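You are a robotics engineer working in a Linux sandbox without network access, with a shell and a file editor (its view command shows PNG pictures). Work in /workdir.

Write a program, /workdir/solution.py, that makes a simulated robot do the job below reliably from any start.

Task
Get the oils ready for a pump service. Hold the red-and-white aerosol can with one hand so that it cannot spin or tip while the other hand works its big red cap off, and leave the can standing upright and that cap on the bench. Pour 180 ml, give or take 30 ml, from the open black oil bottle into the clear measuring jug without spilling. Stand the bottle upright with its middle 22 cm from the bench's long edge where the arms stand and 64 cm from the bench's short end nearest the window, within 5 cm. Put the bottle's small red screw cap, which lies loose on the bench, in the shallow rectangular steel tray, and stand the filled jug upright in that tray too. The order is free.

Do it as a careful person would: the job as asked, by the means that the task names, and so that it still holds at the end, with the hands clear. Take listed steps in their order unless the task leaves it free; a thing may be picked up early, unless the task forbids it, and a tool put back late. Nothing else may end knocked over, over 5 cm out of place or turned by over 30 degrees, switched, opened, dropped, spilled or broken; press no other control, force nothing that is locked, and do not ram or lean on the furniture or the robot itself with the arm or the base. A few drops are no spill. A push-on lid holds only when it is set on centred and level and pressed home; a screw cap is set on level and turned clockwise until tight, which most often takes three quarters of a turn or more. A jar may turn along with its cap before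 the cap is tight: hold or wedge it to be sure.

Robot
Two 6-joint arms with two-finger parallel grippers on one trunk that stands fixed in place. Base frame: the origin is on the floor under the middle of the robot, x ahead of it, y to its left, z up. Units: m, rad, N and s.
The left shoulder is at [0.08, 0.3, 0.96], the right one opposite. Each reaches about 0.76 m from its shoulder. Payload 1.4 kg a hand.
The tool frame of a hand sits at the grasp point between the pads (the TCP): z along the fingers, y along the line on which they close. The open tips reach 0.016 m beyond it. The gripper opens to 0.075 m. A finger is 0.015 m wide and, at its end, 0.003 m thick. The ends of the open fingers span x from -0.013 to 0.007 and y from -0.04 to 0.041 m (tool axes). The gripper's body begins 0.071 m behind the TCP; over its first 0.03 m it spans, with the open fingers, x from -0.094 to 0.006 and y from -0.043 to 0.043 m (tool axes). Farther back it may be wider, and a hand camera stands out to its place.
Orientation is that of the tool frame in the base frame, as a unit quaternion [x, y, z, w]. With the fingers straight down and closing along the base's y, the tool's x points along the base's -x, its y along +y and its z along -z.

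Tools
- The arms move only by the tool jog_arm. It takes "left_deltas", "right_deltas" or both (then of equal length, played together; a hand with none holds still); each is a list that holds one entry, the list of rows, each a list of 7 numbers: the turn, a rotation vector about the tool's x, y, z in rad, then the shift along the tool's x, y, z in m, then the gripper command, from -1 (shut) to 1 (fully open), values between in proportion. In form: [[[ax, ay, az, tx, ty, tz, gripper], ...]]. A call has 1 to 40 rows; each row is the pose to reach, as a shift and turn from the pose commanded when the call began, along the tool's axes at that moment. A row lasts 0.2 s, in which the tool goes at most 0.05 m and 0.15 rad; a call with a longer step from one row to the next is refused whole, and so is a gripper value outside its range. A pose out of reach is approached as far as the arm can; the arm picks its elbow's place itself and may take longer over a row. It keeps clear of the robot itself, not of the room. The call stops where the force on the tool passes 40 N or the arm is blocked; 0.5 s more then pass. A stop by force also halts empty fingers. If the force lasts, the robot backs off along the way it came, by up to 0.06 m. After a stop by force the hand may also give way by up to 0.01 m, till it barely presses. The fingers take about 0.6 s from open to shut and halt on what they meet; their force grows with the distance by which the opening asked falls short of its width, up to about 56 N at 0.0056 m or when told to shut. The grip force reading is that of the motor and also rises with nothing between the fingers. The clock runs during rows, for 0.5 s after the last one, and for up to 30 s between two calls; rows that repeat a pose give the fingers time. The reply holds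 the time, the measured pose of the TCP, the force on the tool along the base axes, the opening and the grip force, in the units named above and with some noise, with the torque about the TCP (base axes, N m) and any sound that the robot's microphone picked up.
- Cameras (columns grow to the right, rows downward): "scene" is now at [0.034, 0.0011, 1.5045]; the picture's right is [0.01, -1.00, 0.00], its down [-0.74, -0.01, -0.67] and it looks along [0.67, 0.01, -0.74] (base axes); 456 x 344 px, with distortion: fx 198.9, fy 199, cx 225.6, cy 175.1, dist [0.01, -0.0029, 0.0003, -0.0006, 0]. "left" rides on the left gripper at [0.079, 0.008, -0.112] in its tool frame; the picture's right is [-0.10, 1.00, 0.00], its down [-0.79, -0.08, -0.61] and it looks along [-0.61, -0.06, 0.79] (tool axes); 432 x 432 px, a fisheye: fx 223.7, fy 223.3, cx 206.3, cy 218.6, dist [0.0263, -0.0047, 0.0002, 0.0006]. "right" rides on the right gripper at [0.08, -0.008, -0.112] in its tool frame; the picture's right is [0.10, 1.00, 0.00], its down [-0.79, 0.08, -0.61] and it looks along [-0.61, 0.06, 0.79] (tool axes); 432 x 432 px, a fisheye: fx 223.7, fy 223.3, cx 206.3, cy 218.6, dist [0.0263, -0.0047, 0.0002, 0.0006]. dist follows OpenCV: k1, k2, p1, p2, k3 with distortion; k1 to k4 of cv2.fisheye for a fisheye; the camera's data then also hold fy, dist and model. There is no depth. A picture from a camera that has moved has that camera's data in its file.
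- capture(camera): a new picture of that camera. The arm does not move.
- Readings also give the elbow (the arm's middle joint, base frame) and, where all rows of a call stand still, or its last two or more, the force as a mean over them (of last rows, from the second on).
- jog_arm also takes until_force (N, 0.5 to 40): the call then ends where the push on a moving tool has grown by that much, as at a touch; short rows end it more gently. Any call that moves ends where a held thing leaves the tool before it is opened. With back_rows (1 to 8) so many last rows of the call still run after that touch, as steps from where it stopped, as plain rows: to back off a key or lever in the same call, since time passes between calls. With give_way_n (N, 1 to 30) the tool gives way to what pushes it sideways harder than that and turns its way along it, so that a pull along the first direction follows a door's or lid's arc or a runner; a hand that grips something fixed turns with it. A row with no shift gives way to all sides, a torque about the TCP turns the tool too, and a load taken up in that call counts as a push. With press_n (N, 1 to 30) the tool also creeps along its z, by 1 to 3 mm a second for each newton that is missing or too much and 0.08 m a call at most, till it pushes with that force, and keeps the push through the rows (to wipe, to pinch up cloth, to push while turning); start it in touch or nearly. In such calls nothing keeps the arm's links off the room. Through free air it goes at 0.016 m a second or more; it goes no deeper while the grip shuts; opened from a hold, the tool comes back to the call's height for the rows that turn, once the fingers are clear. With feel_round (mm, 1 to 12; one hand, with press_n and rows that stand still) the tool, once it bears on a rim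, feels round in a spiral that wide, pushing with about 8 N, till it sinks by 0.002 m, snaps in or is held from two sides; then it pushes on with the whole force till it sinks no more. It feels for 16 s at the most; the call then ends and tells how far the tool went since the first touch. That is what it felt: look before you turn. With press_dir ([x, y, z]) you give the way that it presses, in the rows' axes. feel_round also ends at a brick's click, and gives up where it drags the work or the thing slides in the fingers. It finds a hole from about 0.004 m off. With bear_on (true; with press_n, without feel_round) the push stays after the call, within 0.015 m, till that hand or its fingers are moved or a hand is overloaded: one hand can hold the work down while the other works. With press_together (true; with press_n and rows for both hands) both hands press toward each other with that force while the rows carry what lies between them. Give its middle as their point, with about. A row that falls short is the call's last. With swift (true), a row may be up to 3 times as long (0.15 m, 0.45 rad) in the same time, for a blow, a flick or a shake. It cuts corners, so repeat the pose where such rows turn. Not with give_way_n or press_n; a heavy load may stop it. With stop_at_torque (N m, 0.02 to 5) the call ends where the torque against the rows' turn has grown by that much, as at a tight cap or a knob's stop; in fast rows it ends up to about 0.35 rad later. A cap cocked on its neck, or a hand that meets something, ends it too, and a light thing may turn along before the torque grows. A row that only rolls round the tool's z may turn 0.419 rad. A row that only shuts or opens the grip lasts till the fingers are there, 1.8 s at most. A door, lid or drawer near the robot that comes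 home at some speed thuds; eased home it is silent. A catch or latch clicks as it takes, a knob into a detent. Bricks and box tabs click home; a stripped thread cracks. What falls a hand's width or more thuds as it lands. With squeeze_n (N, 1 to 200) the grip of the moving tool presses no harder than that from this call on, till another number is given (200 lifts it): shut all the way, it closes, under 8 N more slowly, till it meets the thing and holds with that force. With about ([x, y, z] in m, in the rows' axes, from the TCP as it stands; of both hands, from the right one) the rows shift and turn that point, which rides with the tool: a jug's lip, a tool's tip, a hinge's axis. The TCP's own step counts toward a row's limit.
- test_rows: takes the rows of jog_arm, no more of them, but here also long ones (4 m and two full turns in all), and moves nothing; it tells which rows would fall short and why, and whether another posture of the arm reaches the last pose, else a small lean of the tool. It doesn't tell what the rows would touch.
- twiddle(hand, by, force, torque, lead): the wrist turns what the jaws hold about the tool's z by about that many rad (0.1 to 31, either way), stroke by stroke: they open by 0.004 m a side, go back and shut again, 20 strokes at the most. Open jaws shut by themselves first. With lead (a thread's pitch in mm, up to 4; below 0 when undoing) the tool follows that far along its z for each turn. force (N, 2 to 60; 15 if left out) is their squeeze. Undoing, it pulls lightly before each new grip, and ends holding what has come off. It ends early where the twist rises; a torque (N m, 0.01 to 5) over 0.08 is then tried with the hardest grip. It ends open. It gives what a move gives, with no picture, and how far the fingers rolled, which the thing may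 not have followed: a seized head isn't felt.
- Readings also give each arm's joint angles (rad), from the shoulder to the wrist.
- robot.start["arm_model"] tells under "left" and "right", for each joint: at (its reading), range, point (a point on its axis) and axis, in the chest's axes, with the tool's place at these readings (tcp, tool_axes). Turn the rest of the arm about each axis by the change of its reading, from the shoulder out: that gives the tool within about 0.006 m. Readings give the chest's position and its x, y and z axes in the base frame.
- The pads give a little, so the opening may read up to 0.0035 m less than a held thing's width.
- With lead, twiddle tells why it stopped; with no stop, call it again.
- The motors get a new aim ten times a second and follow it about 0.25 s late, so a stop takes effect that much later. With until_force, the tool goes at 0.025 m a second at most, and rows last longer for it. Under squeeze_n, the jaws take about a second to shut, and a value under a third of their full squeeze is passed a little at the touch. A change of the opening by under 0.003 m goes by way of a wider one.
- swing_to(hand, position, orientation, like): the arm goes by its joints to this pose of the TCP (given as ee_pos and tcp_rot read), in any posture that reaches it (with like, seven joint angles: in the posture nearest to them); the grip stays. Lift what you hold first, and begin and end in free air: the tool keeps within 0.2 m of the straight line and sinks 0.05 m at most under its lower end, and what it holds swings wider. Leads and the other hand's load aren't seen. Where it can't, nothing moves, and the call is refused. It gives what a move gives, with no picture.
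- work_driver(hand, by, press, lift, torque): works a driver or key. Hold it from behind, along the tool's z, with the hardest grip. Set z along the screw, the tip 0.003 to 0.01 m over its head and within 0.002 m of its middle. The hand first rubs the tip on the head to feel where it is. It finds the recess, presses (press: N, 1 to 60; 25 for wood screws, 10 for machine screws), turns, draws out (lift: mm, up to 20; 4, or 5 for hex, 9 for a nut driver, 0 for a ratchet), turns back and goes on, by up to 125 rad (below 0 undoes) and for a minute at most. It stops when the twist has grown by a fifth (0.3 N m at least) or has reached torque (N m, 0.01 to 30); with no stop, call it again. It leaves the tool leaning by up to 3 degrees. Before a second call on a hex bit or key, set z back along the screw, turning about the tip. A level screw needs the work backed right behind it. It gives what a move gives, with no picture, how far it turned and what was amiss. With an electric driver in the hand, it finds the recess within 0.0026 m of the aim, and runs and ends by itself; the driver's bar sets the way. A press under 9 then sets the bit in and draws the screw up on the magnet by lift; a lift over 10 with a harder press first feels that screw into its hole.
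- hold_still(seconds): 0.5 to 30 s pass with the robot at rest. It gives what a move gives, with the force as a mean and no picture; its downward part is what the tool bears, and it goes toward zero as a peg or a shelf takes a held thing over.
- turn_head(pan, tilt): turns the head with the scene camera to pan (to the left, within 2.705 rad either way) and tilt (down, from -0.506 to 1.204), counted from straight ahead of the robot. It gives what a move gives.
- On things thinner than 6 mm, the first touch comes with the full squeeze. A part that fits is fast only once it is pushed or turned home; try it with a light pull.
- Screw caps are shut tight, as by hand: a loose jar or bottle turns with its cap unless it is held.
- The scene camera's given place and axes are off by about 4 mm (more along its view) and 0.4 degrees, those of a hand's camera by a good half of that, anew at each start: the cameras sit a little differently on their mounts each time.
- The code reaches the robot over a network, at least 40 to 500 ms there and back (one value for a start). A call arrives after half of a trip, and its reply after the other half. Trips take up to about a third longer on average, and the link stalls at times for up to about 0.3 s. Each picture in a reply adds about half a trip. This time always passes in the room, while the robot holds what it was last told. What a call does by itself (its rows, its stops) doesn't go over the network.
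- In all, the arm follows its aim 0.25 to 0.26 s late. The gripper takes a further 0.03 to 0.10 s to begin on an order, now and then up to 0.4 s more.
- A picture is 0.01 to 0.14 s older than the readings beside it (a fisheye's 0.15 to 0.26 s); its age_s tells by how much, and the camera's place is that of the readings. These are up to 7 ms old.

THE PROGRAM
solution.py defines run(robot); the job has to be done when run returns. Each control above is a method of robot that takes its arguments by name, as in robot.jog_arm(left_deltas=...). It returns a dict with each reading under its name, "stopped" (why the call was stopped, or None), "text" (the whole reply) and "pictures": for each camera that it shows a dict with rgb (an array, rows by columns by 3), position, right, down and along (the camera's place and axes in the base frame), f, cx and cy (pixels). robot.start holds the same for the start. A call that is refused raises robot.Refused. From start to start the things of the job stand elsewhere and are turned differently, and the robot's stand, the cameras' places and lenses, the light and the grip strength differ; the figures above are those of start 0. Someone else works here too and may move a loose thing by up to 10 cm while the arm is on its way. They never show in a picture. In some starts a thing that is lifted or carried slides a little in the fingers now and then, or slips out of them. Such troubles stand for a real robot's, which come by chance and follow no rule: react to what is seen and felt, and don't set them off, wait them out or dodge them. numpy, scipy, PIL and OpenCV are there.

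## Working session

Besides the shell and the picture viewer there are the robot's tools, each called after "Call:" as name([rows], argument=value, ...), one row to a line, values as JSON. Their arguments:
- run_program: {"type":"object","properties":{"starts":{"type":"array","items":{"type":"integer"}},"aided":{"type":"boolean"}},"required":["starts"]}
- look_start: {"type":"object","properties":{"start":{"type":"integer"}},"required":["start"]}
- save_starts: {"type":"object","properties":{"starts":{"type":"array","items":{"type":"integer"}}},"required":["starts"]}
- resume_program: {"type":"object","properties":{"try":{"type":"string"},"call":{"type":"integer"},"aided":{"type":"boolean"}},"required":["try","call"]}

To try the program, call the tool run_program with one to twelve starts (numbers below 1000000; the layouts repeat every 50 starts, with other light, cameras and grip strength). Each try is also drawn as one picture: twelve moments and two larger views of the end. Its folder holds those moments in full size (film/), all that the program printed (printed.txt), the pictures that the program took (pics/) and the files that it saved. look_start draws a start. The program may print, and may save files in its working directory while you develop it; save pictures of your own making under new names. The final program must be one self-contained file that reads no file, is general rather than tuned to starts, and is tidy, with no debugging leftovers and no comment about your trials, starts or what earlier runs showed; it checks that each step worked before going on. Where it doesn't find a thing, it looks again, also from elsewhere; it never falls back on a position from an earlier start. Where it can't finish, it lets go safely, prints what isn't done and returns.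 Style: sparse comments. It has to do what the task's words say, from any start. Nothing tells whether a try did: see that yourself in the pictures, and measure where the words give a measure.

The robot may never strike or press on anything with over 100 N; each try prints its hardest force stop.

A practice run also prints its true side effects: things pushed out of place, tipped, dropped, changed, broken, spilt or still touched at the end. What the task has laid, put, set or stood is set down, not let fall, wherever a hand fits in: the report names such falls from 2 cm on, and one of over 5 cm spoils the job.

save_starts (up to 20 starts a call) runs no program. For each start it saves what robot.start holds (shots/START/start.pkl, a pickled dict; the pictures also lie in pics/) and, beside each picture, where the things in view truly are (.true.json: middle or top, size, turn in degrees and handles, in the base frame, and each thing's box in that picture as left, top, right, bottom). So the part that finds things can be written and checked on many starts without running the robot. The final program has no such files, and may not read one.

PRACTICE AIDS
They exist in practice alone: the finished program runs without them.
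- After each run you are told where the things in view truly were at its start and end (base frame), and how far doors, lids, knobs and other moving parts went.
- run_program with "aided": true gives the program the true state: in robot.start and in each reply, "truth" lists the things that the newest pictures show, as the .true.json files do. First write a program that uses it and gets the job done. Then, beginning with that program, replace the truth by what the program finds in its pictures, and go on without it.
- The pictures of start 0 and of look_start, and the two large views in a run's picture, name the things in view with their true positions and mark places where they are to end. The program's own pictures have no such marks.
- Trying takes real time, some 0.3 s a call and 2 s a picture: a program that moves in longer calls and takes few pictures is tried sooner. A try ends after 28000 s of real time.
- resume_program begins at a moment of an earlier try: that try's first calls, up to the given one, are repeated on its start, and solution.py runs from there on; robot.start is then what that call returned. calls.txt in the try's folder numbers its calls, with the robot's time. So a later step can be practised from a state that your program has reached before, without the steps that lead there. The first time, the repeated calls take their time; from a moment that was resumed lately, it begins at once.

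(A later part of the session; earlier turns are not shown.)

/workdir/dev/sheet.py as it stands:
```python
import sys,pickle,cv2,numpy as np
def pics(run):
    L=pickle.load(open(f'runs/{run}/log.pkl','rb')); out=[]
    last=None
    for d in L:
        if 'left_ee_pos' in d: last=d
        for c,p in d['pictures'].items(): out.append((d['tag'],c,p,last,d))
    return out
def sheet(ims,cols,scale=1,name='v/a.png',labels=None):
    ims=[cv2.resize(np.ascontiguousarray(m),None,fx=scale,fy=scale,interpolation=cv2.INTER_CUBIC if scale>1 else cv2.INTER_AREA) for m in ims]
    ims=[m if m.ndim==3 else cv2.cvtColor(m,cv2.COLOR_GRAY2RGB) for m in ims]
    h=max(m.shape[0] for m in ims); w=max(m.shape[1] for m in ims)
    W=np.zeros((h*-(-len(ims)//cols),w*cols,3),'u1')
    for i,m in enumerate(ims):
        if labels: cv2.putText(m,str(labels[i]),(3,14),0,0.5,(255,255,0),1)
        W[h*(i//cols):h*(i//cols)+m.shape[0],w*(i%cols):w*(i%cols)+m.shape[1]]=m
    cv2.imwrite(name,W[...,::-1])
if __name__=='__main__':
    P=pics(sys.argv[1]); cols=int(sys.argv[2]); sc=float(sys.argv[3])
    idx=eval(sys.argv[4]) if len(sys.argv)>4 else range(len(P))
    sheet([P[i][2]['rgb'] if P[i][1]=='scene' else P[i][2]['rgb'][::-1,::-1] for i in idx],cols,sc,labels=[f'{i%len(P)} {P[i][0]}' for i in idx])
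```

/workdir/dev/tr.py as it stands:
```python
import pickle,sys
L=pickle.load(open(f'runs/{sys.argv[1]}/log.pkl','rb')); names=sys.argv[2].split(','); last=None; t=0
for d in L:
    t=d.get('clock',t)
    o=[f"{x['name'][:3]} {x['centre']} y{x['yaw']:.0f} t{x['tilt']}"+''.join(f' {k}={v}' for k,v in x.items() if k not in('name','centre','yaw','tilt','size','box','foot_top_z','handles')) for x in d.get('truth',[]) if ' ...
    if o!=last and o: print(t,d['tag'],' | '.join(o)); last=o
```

```bash
cd /workdir; R=$(ls -t runs | head -1); echo $R; tail -n +22 runs/$R/log.txt | cut -c1-160; python3 dev/tr.py $R mot,mea;  python3 dev/sheet.py $R 7 0.65 "range(-27,0)"
```

```text
009_start0
jgo l t 73.2 p [468.7 126.9 994.5] err [ 1.4 -2.  -4.5] [ 0.4  0.6 -0.5] F [-4.7, 3.5, -1.6] T [-0.11, -0.05, -0.01] w 0.0748 0.1  
look left [2.6 1.4 2.9] [ 0.  -0.3 -0. ] 0.266 0.43
go l t 75.8 p [471.8 126.4 896.4] err [-1.7 -1.5 -6.4] [ 0.   0.4 -0.4] F [-1.1, 0.7, 3.4] T [0.04, 0.11, -0.02] w 0.0748 0.1  
look left [0.5 0.3 1.5] [0.3 0.3 0. ] 0.135 0.46
jgo r t 81.2 p [ 363.2 -223.8 1069.3] err [-0.9  0.9  0.7] [-0.1 -0.5  0.5] F [2.8, -1.4, 2.3] T [0.02, 0.06, -0.02] w 0.075 0.1  
look right [-1.5 -1.3  1.2] [ 0.1 -0.1 -0.2] 0.288 0.34
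go r t 84.5 p [ 382.2 -215.4  893.6] err [-1.7  0.6 -3.6] [0.2 0.3 0. ] F [0.5, -1.1, 3.2] T [-0.05, 0.09, 0.0] w 0.075 0.0  
settle r t 85.4 p [ 380.3 -215.6  888.5] err [0.2 0.8 1.5] [0.1 0.1 0.3] F [-0.8, -1.1, 2.0] T [-0.06, 0.05, -0.02] w 0.075 0.0  
settle r t 86.4 p [ 380.  -213.8  888.6] err [ 0.5 -0.9  1.4] [-0.3  0.1 -0.2] F [-1.1, -0.3, -0.6] T [-0.05, -0.04, 0.0] w 0.075 0.2  
settle r t 87.3 p [ 378.  -214.7  886.7] err [ 2.5 -0.1  3.3] [-0.  -0.7 -0.1] F [-0.7, 0.9, -2.4] T [0.0, -0.04, -0.03] w 0.075 0.1  
go r t 88.6 p [ 424.3 -194.1  869.6] err [ 1.9 -0.3  0.4] [ 0.2 -0.9 -0.1] F [-2.1, -1.8, 5.0] T [-0.01, 0.13, 0.07] w 0.075 0.0  
settle r t 89.5 p [ 427.6 -193.7  870.4] err [-1.4 -0.7 -0.4] [-0.1  0.1 -0.2] F [0.0, 0.3, 3.0] T [-0.06, 0.04, 0.01] w 0.075 0.2  
settle r t 90.5 p [ 427.3 -194.6  870.5] err [-1.1  0.2 -0.5] [0.  0.6 0.2] F [1.8, 0.6, 0.5] T [0.0, -0.01, -0.01] w 0.075 0.0  
go r t 92.1 p [ 468.2 -176.9  868.2] err [3.7 2.9 1.8] [ 0.3 -0.3  0. ] F [-2.5, -0.8, 3.0] T [-0.04, 0.05, 0.03] w 0.075 0.1  
grip r t 93.8 p [ 468.7 -175.5  868.9] err [3.2 1.5 1.1] [ 0.1  0.1 -0.1] F [-1.7, -0.6, 4.3] T [-0.08, 0.18, -0.03] w 0.0568 55.6  
go r t 97.0 p [ 458.3 -178.4  953.2] err [13.6  4.4 36.8] [ 1.6 -6.   0.2] F [1.1, 0.2, -7.4] T [-0.02, -0.09, 0.03] w 0.0568 56.7  
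load 5.744748010346979 mm/N 6.3
weigh r t 98.2 p [ 472.7 -175.1  989.7] err [-0.8  1.   0.3] [ 0.3 -0.5  0.1] F [-0.3, 0.1, -5.2] T [-0.08, 0.07, 0.01] w 0.0568 55.6  
go r t 100.9 p [666.8 -42.4 995.2] err [  0.7   3.8 -20.2] [-0.8  1.4  0.5] F [-10.9, -3.5, -4.5] T [0.03, -0.04, -0.03] w 0.0568 56.0  
settle r t 101.8 p [666.  -38.2 974.7] err [ 1.5 -0.5  0.3] [ 0.2 -0.1 -0.1] F [-5.0, -2.4, -4.4] T [0.0, 0.01, -0.05] w 0.0568 56.2  
settle r t 102.8 p [666.8 -38.5 975. ] err [ 0.7 -0.2 -0. ] [ 0.1 -0.  -0.1] F [-5.7, -2.8, -3.4] T [-0.05, 0.04, -0.06] w 0.0568 56.0  
 r t 106.8 p [667.  -30.2 964.3] err [-1.9 -5.  -3.4] [-0.6 -0.2 -0.8] F [0.4, 1.1, -1.1] T [0.04, 0.23, 0.01] w 0.0567 55.9  
settle r t 107.8 p [665.4 -34.3 959. ] err [-0.3 -0.9  2. ] [ 0.  -0.1 -0.1] F [-0.6, -0.5, -0.2] T [0.05, 0.16, 0.03] w 0.0567 55.8  
settle r t 108.8 p [665.6 -35.2 958.7] err [-0.5 -0.   2.3] [ 0.5  0.1 -0.1] F [2.9, 1.4, -0.6] T [0.04, 0.24, 0.04] w 0.0567 55.8  
settle r t 109.7 p [664.6 -35.7 956.6] err [0.5 0.5 4.4] [ 0.4 -0.2  0. ] F [2.7, 1.2, -2.1] T [-0.01, 0.17, 0.06] w 0.0567 56.1  
tilt55 r t 112.9 p [668.6 -40.7 965.6] err [ 0.3  0.1 -4.4] [-0.2  0.3  0.2] F [-1.8, 0.3, -1.6] T [0.06, 0.19, 0.0] w 0.0567 55.6  
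tilt60 r t 116.1 p [671.1 -44.7 967.2] err [ 1.1 -0.8 -4.7] [-0.2  0.3  0.3] F [-0.9, -0.2, -2.4] T [0.05, 0.22, 0.01] w 0.0567 55.8  
tilt65 r t 119.4 p [675.  -49.8 970.4] err [-0.   0.1 -5.3] [-0.4  0.1  0.1] F [-0.7, 0.8, -1.6] T [0.06, 0.15, -0.04] w 0.0567 55.8  
tilt70 r t 122.6 p [677.6 -54.3 973.9] err [-0.2  1.2 -4.9] [-0.1  0.2  0.5] F [-0.6, -0.7, -1.3] T [0.0, 0.18, -0.02] w 0.0567 55.7  
tilt75 r t 125.9 p [679.1 -55.7 978.3] err [ 0.1 -0.1 -3.9] [-0.2  0.2  0.4] F [0.7, 0.6, -1.9] T [0.03, 0.21, 0.03] w 0.0567 55.4  
tilt80 r t 129.1 p [679.6 -58.3 985.7] err [ 1.   0.5 -4.4] [0.1 0.3 0.1] F [-0.2, 0.7, -1.5] T [0.02, 0.17, 0.01] w 0.0567 55.6  
tilt82 r t 132.2 p [680.2 -58.7 988.6] err [ 0.7  0.4 -4.1] [-0.1  0.3  0.1] F [0.2, -0.1, -1.7] T [0.03, 0.14, 0.04] w 0.0567 55.3  
tilt84 r t 135.2 p [680.  -59.2 991.1] err [ 1.2  0.5 -3.1] [ 0.1  0.5 -0. ] F [-0.1, -0.2, -1.0] T [0.02, 0.17, 0.05] w 0.0567 56.0  
tilt86 r t 138.3 p [680.2 -60.2 993.6] err [ 1.2  1.1 -1.8] [0.3 0.2 0. ] F [-3.1, 0.3, -1.6] T [0.03, 0.13, 0.04] w 0.0567 56.1  
tilt88 r t 141.3 p [680.4 -59.9 995.1] err [1.1 0.6 0.6] [ 0.6 -0.1  0.1] F [-1.3, -0.9, -1.5] T [-0.02, 0.14, 0.02] w 0.0567 55.1  
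tilt90 r t 144.4 p [680.5 -60.4 998.3] err [1.1 1.1 1.7] [ 0.6 -0.2  0.1] F [-0.6, 0.0, -2.3] T [-0.01, 0.12, -0.02] w 0.0567 55.6  
tilt92 r t 147.5 p [ 680.8  -60.5 1002.2] err [0.8 1.3 2.1] [ 0.6 -0.1  0.1] F [-1.8, -0.8, -2.0] T [-0.04, 0.15, 0.05] w 0.0567 55.6  
tilt94 r t 150.5 p [ 680.6  -60.3 1005.9] err [0.9 1.2 2.8] [1.  0.  0.2] F [-0.5, -0.7, -2.3] T [-0.04, 0.15, 0.07] w 0.0567 55.6  
tilt96 r t 153.6 p [ 680.4  -60.1 1010.4] err [0.9 1.3 2.7] [0.7 0.1 0.3] F [-1.7, -0.9, -2.8] T [-0.1, 0.19, 0.05] w 0.0567 55.5  
tilt98 r t 156.6 p [ 679.8  -60.5 1019. ] err [ 1.1  2.2 -1.6] [0.8 1.3 0.5] F [0.6, 0.7, -4.3] T [-0.1, 0.2, 0.0] w 0.0564 54.7  
tilt100 r t 159.7 p [ 679.4  -60.4 1026.8] err [ 1.1  2.6 -5.1] [0.4 1.9 0.6] F [-0.3, -0.5, -3.8] T [-0.08, 0.14, -0.02] w 0.0564 54.2  
 r t 165.7 p [671.5 -38.  993.5] err [ -4.   -0.7 -18.5] [-0.8  4.1  0.2] F [-3.8, -0.3, -2.2] T [-0.07, 0.01, -0.03] w 0.0564 54.3  
0.0 start mot [0.481, -0.17, 0.891] y24 t0 | mea [0.608, 0.08, 0.852] y90 t0
93.8 grip mot [0.483, -0.173, 0.892] y24 t1 | mea [0.608, 0.08, 0.852] y90 t0
97.0 go mot [0.474, -0.176, 0.972] y24 t7 | mea [0.608, 0.08, 0.852] y90 t0
98.2 weigh mot [0.486, -0.172, 1.011] y24 t2 | mea [0.608, 0.08, 0.852] y90 t0
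100.9 go mot [0.679, -0.039, 1.015] y34 t2 | mea [0.608, 0.08, 0.852] y90 t0
101.8 settle mot [0.679, -0.035, 0.994] y34 t2 | mea [0.608, 0.08, 0.852] y90 t0
102.8 settle mot [0.68, -0.035, 0.994] y34 t2 | mea [0.608, 0.08, 0.852] y90 t0
106.8  mot [0.669, -0.009, 0.976] y35 t48 | mea [0.608, 0.08, 0.852] y90 t0
107.8 settle mot [0.668, -0.013, 0.97] y35 t48 | mea [0.608, 0.08, 0.852] y90 t0
108.8 settle mot [0.668, -0.013, 0.969] y35 t49 | mea [0.608, 0.08, 0.852] y90 t0
109.7 settle mot [0.667, -0.014, 0.967] y35 t49 | mea [0.608, 0.08, 0.852] y90 t0
112.9 tilt55 mot [0.67, -0.018, 0.975] y34 t53 | mea [0.608, 0.08, 0.852] y90 t0
116.1 tilt60 mot [0.672, -0.021, 0.975] y34 t58 | mea [0.608, 0.08, 0.852] y90 t0
119.4 tilt65 mot [0.675, -0.025, 0.977] y34 t63 | mea [0.608, 0.08, 0.852] y90 t0
122.6 tilt70 mot [0.678, -0.03, 0.978] y34 t68 | mea [0.608, 0.08, 0.852] y90 t0
125.9 tilt75 mot [0.679, -0.03, 0.981] y34 t73 | mea [0.608, 0.08, 0.852] y90 t0
129.1 tilt80 mot [0.679, -0.032, 0.986] y34 t79 | mea [0.608, 0.08, 0.852] y90 t0
132.2 tilt82 mot [0.68, -0.033, 0.988] y34 t81 | mea [0.608, 0.08, 0.852] y90 t0
135.2 tilt84 mot [0.679, -0.033, 0.99] y34 t83 | mea [0.608, 0.08, 0.852] y90 t0
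138.3 tilt86 mot [0.68, -0.034, 0.992] y34 t85 | mea [0.608, 0.08, 0.852] y90 t0
141.3 tilt88 mot [0.68, -0.034, 0.992] y34 t87 | mea [0.608, 0.08, 0.852] y90 t0
144.4 tilt90 mot [0.68, -0.034, 0.995] y34 t89 | mea [0.608, 0.08, 0.852] y90 t0
147.5 tilt92 mot [0.68, -0.034, 0.998] y34 t91 | mea [0.608, 0.08, 0.852] y90 t0
150.5 tilt94 mot [0.68, -0.034, 1.0] y34 t93 | mea [0.608, 0.08, 0.852] y90 t0
153.6 tilt96 mot [0.68, -0.035, 1.004] y34 t95 | mea [0.608, 0.08, 0.852] y90 t0
156.6 tilt98 mot [0.68, -0.035, 1.012] y34 t98 | mea [0.608, 0.08, 0.852] y90 t0
159.7 tilt100 mot [0.68, -0.035, 1.019] y34 t100 | mea [0.608, 0.08, 0.852] y90 t0
165.7  mot [0.682, -0.031, 1.015] y34 t3 | mea [0.608, 0.08, 0.852] y90 t0
```

View /workdir/v/a.png

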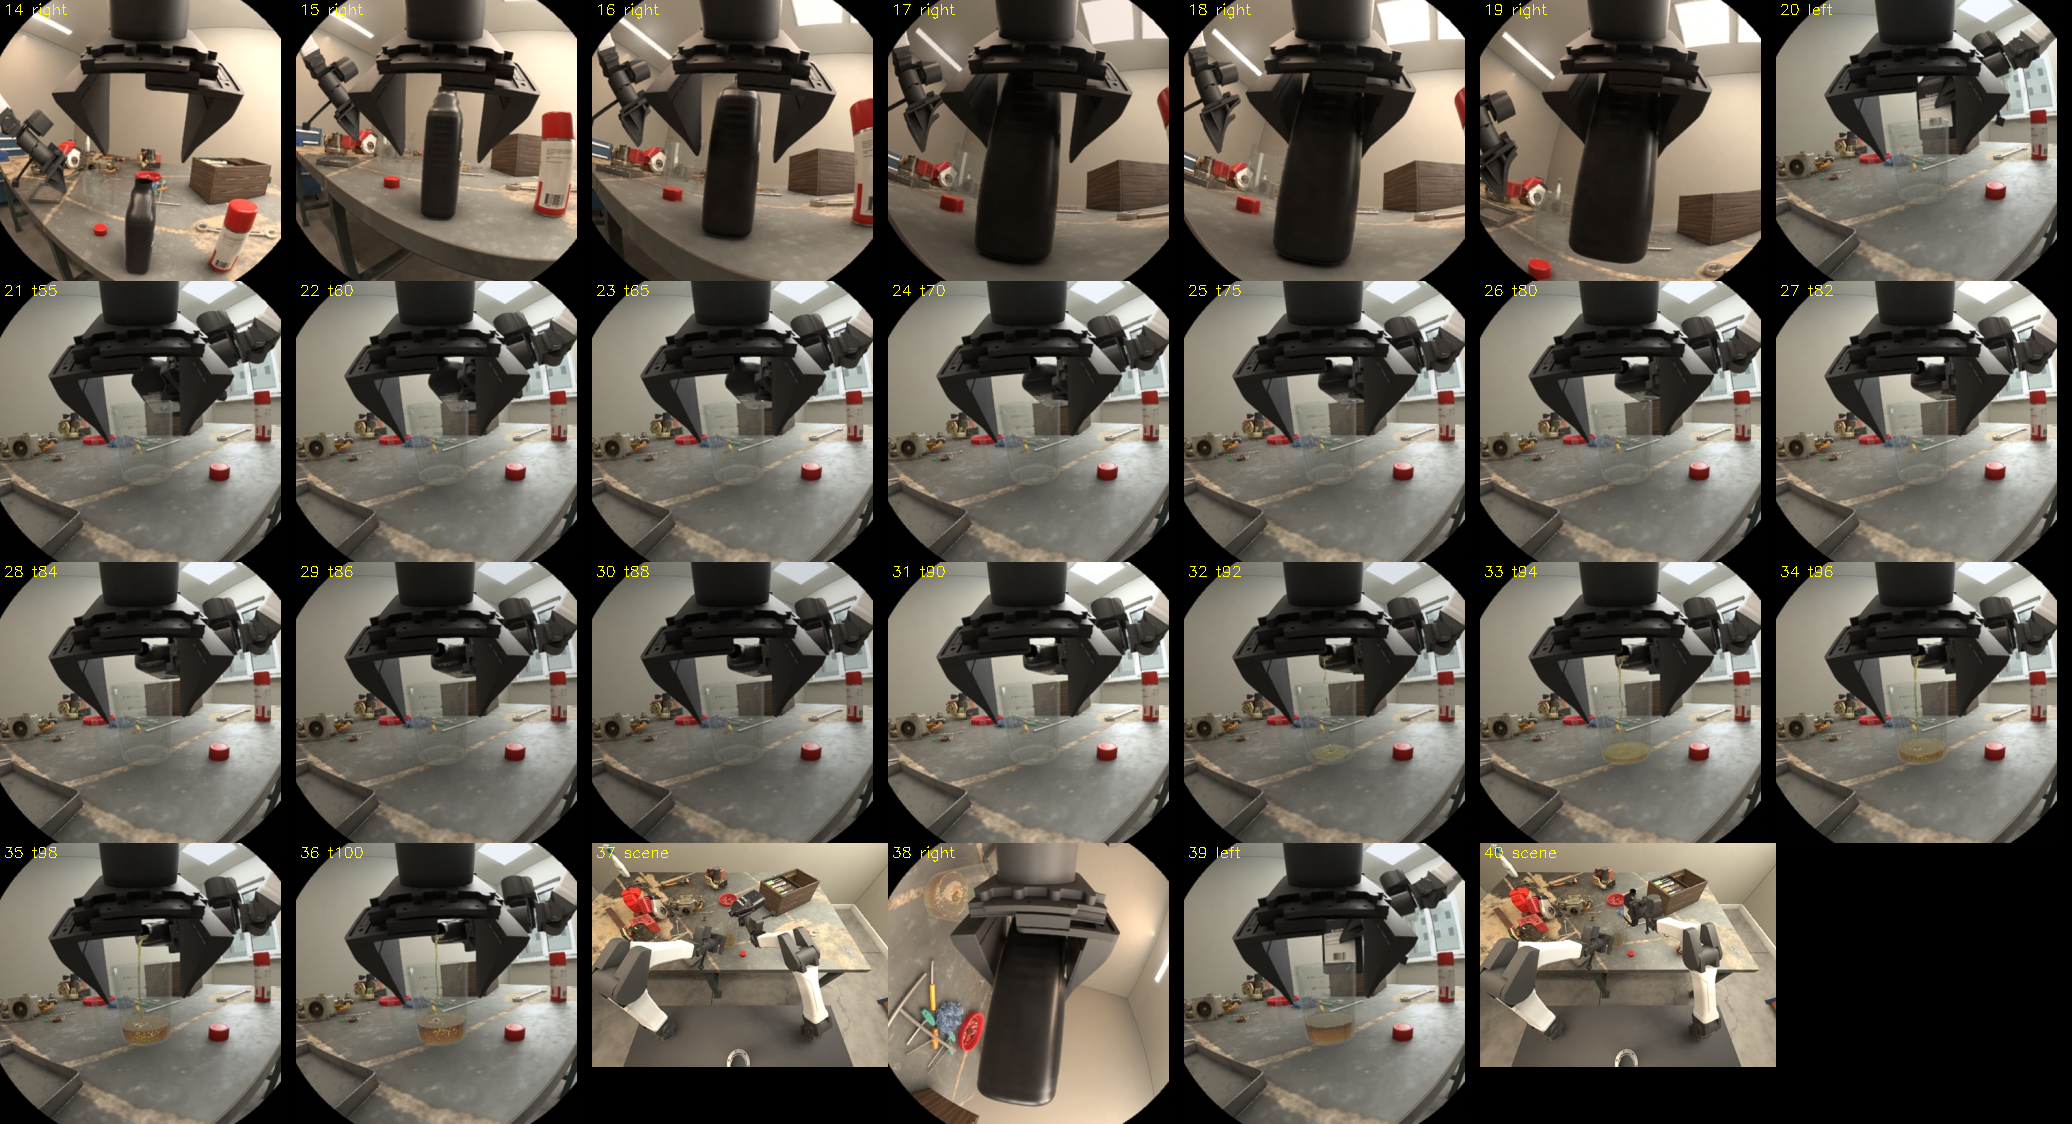

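```bash
cd /workdir; ls; ls dev runs; wc -l dev/*.py
```

```text
dev
pics
runs
shots
solution.py
start0
v
dev:
e1.py
e2.py
e3.py
e4.py
e5.py
e6.py
geo.py
kin.py
mk.sh
reg.py
regs.pkl
rig.py
sheet.py
summ.py
t1.py
t10.py
t2.py
t3.py
t4.py
t5.py
t6.py
t7.py
t8.py
t9.py
tr.py
xlib.py

runs:
003_start31
004_start0
005_start0
005_start19
005_start2
005_start33
006_start0
007_start0
008_start0
009_start0
   13 dev/e1.py
   17 dev/e2.py
   13 dev/e3.py
   23 dev/e4.py
   12 dev/e5.py
   30 dev/e6.py
   58 dev/geo.py
   51 dev/kin.py
   96 dev/reg.py
  182 dev/rig.py
   21 dev/sheet.py
   16 dev/summ.py
   20 dev/t1.py
   17 dev/t10.py
   12 dev/t2.py
    8 dev/t3.py
   15 dev/t4.py
   22 dev/t5.py
   41 dev/t6.py
   28 dev/t7.py
   25 dev/t8.py
   17 dev/t9.py
    6 dev/tr.py
   67 dev/xlib.py
  810 total
```

```bash
cd /workdir/dev; cat geo.py kin.py reg.py
```

```text
import numpy as np, cv2
from scipy.spatial.transform import Rotation as Rot

def unit(v):
    v = np.asarray(v, float)
    return v / np.linalg.norm(v)

def rot(v):
    return Rot.from_rotvec(v).as_matrix()

def rotvec(R):
    return Rot.from_matrix(R).as_rotvec()

class View:
    def __init__(s, pic):
        s.rgb = pic.get('rgb')
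        s.p = np.array(pic['position'], float)
        u, _, vt = np.linalg.svd(np.array([pic['right'], pic['down'], pic['along']], float).T)
        s.R = u @ vt
        s.f = np.array([pic['f'], pic.get('fy', pic['f'])])
        s.c = np.array([pic['cx'], pic['cy']])
        s.k = np.array(pic['dist'], float)
        s.fish = pic['model'] == 'fisheye'
    def project(s, P, p=None, R=None):
        X = (np.asarray(P, float) - (s.p if p is None else p)) @ (s.R if R is None else R)
        k = s.k
        if s.fish:
            r = np.hypot(X[..., 0], X[..., 1]) + 1e-12
            t = np.arctan2(r, X[..., 2]); t2 = t * t
            d = t * (1 + t2 * (k[0] + t2 * (k[1] + t2 * (k[2] + t2 * k[3]))))
            return X[..., :2] * (d / r)[..., None] * s.f + s.c
        z = np.maximum(X[..., 2], 1e-3)
        x, y = X[..., 0] / z, X[..., 1] / z
        r2 = np.minimum(x * x + y * y, 4)
        g = 1 + r2 * (k[0] + r2 * (k[1] + r2 * k[4]))
        return np.stack([x * g + 2 * k[2] * x * y + k[3] * (r2 + 2 * x * x), y * g + k[2] * (r2 + 2 * y * y) + 2 * k[3] * x * y], -1) * s.f + s.c
    def rays(s, uv):
        m = (np.asarray(uv, float) - s.c) / s.f
        k = s.k
        if s.fish:
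            d = np.hypot(m[..., 0], m[..., 1]) + 1e-12
            t = d.copy()
            for _ in range(5):
                t2 = t * t
                t = d / (1 + t2 * (k[0] + t2 * (k[1] + t2 * (k[2] + t2 * k[3]))))
            X = np.concatenate([m * (np.sin(t) / d)[..., None], np.cos(t)[..., None]], -1)
        else:
            x, y = m[..., 0], m[..., 1]
            for _ in range(5):
                r2 = x * x + y * y
                g = 1 + r2 * (k[0] + r2 * (k[1] + r2 * k[4]))
                x, y = (m[..., 0] - 2 * k[2] * x * y - k[3] * (r2 + 2 * x * x)) / g, (m[..., 1] - k[2] * (r2 + 2 * y * y) - 2 * k[3] * x * y) / g
            X = np.stack([x, y, np.ones_like(x)], -1)
            X /= np.linalg.norm(X, axis=-1, keepdims=True)
        return X @ s.R.T
    def on_plane(s, uv, z):
        d = s.rays(uv)
        return s.p + d * ((z - s.p[2]) / d[..., 2])[..., None]
UP = np.array([0., 0., 1.])
L_UPPER, L_FORE, KINK, L_WRIST = 0.264, 0.2522, 0.240, 0.0736
TCP_FROM_WRIST = np.array([0.044, 0., 0.167])
LOW = np.array([-2.58, -1.53, 0.245, -1.535, -1.535, -2.059])
HIGH = np.array([2.58, 2.05, 3.05, 1.535, 1.535, 2.059])

def Rz(a): return rot([0, 0, a])
def Ry(a): return rot([0, a, 0])
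def Rx(a): return rot([a, 0, 0])

def tool_R(azimuth, dip, roll=0.):
    return Rz(azimuth) @ Ry(np.pi / 2 + dip) @ Rz(roll)

def base_of(side):
    return np.array([0.06, 0.3 if side == 'left' else -0.3, 0.96])

def chain(side, q):
    A = Rz(q[0])
    S = base_of(side) + A @ [0.02, 0, 0]
    E = S + A @ Ry(q[1]) @ [0, 0, L_UPPER]
    P = E + A @ Ry(q[1] + q[2] - KINK) @ [0, 0, L_FORE]
    B = A @ Ry(q[1] + q[2] + q[3])
    W = P + B @ [0, 0, L_WRIST]
    C = B @ Rx(q[4])
    R = C @ Rz(q[5])
    axes = np.array([UP, A[:, 1], A[:, 1], A[:, 1], B[:, 0], R[:, 2]])
    return np.array([base_of(side), S, E, P, W, W]), axes, W + R @ TCP_FROM_WRIST, R

def fk(side, q):
    return chain(side, q)[2:]

def ik(side, p, R):
    W = p - R @ TCP_FROM_WRIST - base_of(side)
    a = np.arctan2(W[1], W[0])
    M = Rz(-a) @ R
    yaw = -np.arcsin(np.clip(M[1, 2], -1, 1))
    t = np.arctan2(M[0, 2], M[2, 2])
    if t < -1.2: t += 2 * np.pi
    N = (Ry(t) @ Rx(yaw)).T @ M
    roll = np.arctan2(N[1, 0], N[0, 0])
    r, h = np.hypot(W[0], W[1]) - 0.02 - L_WRIST * np.sin(t), W[2] - L_WRIST * np.cos(t)
    d = np.hypot(r, h)
    c = (d * d - L_UPPER ** 2 - L_FORE ** 2) / (2 * L_UPPER * L_FORE)
    if abs(c) > 1: return None
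    e = np.arccos(c)
    s = np.arctan2(r, h) - np.arctan2(L_FORE * np.sin(e), L_UPPER + L_FORE * c)
    return np.array([a, s, e + KINK, t - s - e - KINK, yaw, roll])

def joints(side, raw):
    m = -1 if side == 'left' else 1
    return np.array([m * raw[0], raw[1], raw[3], raw[4], m * (raw[5] - np.pi / 2), m * raw[6]])
BENCH_Z = 0.78
RES = 0.0025
GX, GY = np.meshgrid(np.arange(0.2, 1.15, RES), np.arange(-1.0, 0.9, RES), indexing='ij')
GRID = np.stack([GX, GY, np.full_like(GX, BENCH_Z)], -1)

def blur(a, s): return cv2.GaussianBlur(a, (0, 0), s)

def sample(img, uv, mode=cv2.INTER_LINEAR):
    uv = np.asarray(uv, np.float32)
    if uv.ndim == 2:
        return cv2.remap(img, uv[None, :, 0], uv[None, :, 1], mode)[0]
    return cv2.remap(img, uv[..., 0], uv[..., 1], mode)

def log_grey(rgb): return np.log(rgb.astype('f4').mean(-1) + 8)

def texture(img, ok, fine, wide, floor=0.015):
    m = ok.astype('f4')
    d = blur(img * m, fine) / (blur(m, fine) + 1e-3) - blur(img * m, wide) / (blur(m, wide) + 1e-3)
    return m * d / np.sqrt(blur(d * d * m, wide) / (blur(m, wide) + 1e-3) + floor ** 2)

def free_pixels(v, side):
    h, w = v.rgb.shape[:2]
    uv = np.stack(np.meshgrid(np.arange(w), np.arange(h)), -1)
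    g = v.rgb.max(-1)
    ok = g > 45
    m = (uv - v.c) / v.f
    ok &= ~((m[..., 1] > -0.2) & (np.abs(m[..., 0]) < 0.75) & (g < 80))
    ok &= ~((m[..., 1] > 0.4) & (np.abs(m[..., 0]) < 0.7))
    return cv2.erode(ok.astype('u1'), np.ones((7, 7))) 

def coarse(v, ref, ref_ok, free, p, R, reach=14):
    h, w = v.rgb.shape[:2]
    uv = np.stack(np.meshgrid(np.arange(0, w, 2) + 0.5, np.arange(0, h, 2) + 0.5), -1)
    local = v.rays(uv) @ v.R
    d = local @ R.T
    t = (BENCH_Z - p[2]) / np.minimum(d[..., 2], -1e-3)
    ij = (((p + d * t[..., None]) - GRID[0, 0]) / RES)[..., [1, 0]]
    ok = (sample(ref_ok.astype('f4'), ij) > 0.9) & (d[..., 2] < -0.15)
    a = texture(sample(blur(ref, 1), ij), ok, 0.8, 4)
    mine = cv2.resize(free, None, fx=0.5, fy=0.5, interpolation=cv2.INTER_NEAREST) > 0
    b = texture(cv2.resize(log_grey(v.rgb), None, fx=0.5, fy=0.5, interpolation=cv2.INTER_AREA), mine, 0.8, 4)
    n = 11
    b = np.pad(b, reach)
    maps, at = [], []
    for i in range(n, a.shape[0] - n, 10):
        for j in range(n, a.shape[1] - n, 10):
            if ok[i - n:i + n + 1, j - n:j + n + 1].mean() > 0.6 and mine[i - n:i + n + 1, j - n:j + n + 1].mean() > 0.5:
                c = cv2.matchTemplate(b[i - n:i + n + 1 + 2 * reach, j - n:j + n + 1 + 2 * reach], a[i - n:i + n + 1, j - n:j + n + 1], cv2.TM_CCORR) / (2 * n + 1) ** 2
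                maps.append(cv2.dilate(np.maximum(c, 0) ** 2, np.ones((3, 3)))); at.append((i, j))
    if len(at) < 4: return None
    maps, at = np.array(maps), np.array(at)
    k = np.radians(np.arange(-8, 8.1, 0.67))
    turns = np.stack(np.meshgrid(k, k, k[::2]), -1).reshape(-1, 3)
    turns = turns[np.linalg.norm(turns, axis=1) < 0.15]
    moved = np.einsum('pi,kij->kpj', local[at[:, 0], at[:, 1]], rot(turns))
    s = np.rint((v.project(moved, np.zeros(3), np.eye(3)) - uv[at[:, 0], at[:, 1]]) / 2).astype(int) + reach
    inside = ((s >= 0) & (s <= 2 * reach)).all(-1)
    s = np.clip(s, 0, 2 * reach)
    score = (maps[np.arange(len(at)), s[..., 1], s[..., 0]] * inside).sum(1)
    return R @ rot(turns[score.argmax()])

def refine(v, ref, ref_ok, free, p0, R0, R=None, dbg=None, eye=None):
    p, R = p0.copy(), (R0 if R is None else R)
    d = GRID - p
    uv = v.project(GRID[::4, ::4], p, R)
    near = ref_ok[::4, ::4] & (sample(free.astype('f4'), uv) > 0.5) & (np.hypot(d[::4, ::4, 0], d[::4, ::4, 1]) < 4.5 * (p[2] - BENCH_Z))
    if near.sum() < 50: return None
    i, j = np.nonzero(near)
    box = np.s_[max(4 * i.min() - 8, 0):4 * i.max() + 8, max(4 * j.min() - 8, 0):4 * j.max() + 8]
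    G, A, A_ok = GRID[box], ref[box], ref_ok[box]
    grey, freef = blur(log_grey(v.rgb), 0.6), free.astype('f4')
    prior = np.diag([1 / 0.008 ** 2] * 3 + [1 / 0.06 ** 2] * 3)
    for fine, wide, steps in ((3.5, 12, 4), (2, 7, 4), (1.3, 5, 4)):
        for _ in range(steps):
            uv = v.project(G, p, R)
            d = G - p
            ok = A_ok & (sample(freef, uv) > 0.99) & (np.hypot(d[..., 0], d[..., 1]) < 4.5 * (p[2] - BENCH_Z))
            a, b = texture(A, ok, fine * 0.8, wide), texture(sample(grey, uv), ok, fine, wide)
            ncc = blur(a * b, 2 * wide) / np.sqrt(blur(a * a, 2 * wide) * blur(b * b, 2 * wide) + 1e-4)
            w = np.clip(ncc, 0.05, 0.9) ** 2; w = w / (1 - w) * cv2.erode(ok.astype('u1'), np.ones((5, 5)))
            gx, gy = np.gradient((a + b) / 2, RES)
            sel = w > 0.02
            if sel.sum() < 100: return None
            dd, w_, r = d[sel], w[sel], (b - a)[sel]
            g = np.stack([gx[sel], gy[sel], -(gx[sel] * dd[:, 0] + gy[sel] * dd[:, 1]) / dd[:, 2]], -1)
            J = np.hstack([g, np.cross(dd, g)])
            w_ = w_ / (1 + (r / 0.7) ** 2) / (1 + (dd ** 2).sum(1) ** 2 / dd[:, 2] ** 2 / 0.5 ** 2) / (30 * fine ** 2)
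            H = (J * w_[:, None]).T @ J
            x = np.linalg.solve(H + prior, J.T @ (w_ * r) * 1.3 - prior @ np.r_[p - p0, rotvec(R @ R0.T)])
            p, R = p + x[:3], rot(x[3:]) @ R
    e = G[sel] - eye
    g[:, 2] = -(g[:, 0] * e[:, 0] + g[:, 1] * e[:, 1]) / e[:, 2]
    S = np.linalg.solve(H + 1e-2 * prior, (J * w_[:, None]).T @ np.hstack([g, np.cross(e, g)]))
    good = ((ncc > 0.6) & ok).sum() * RES ** 2
    if dbg is not None: dbg.append(np.clip(np.stack([a * 60 + 128, b * 60 + 128, b * 60 + 128], -1) * ok[..., None], 0, 255).astype('u1')[::-1, ::-1])
    return p, R, H, S, good, good / (ok.sum() * RES ** 2)
```

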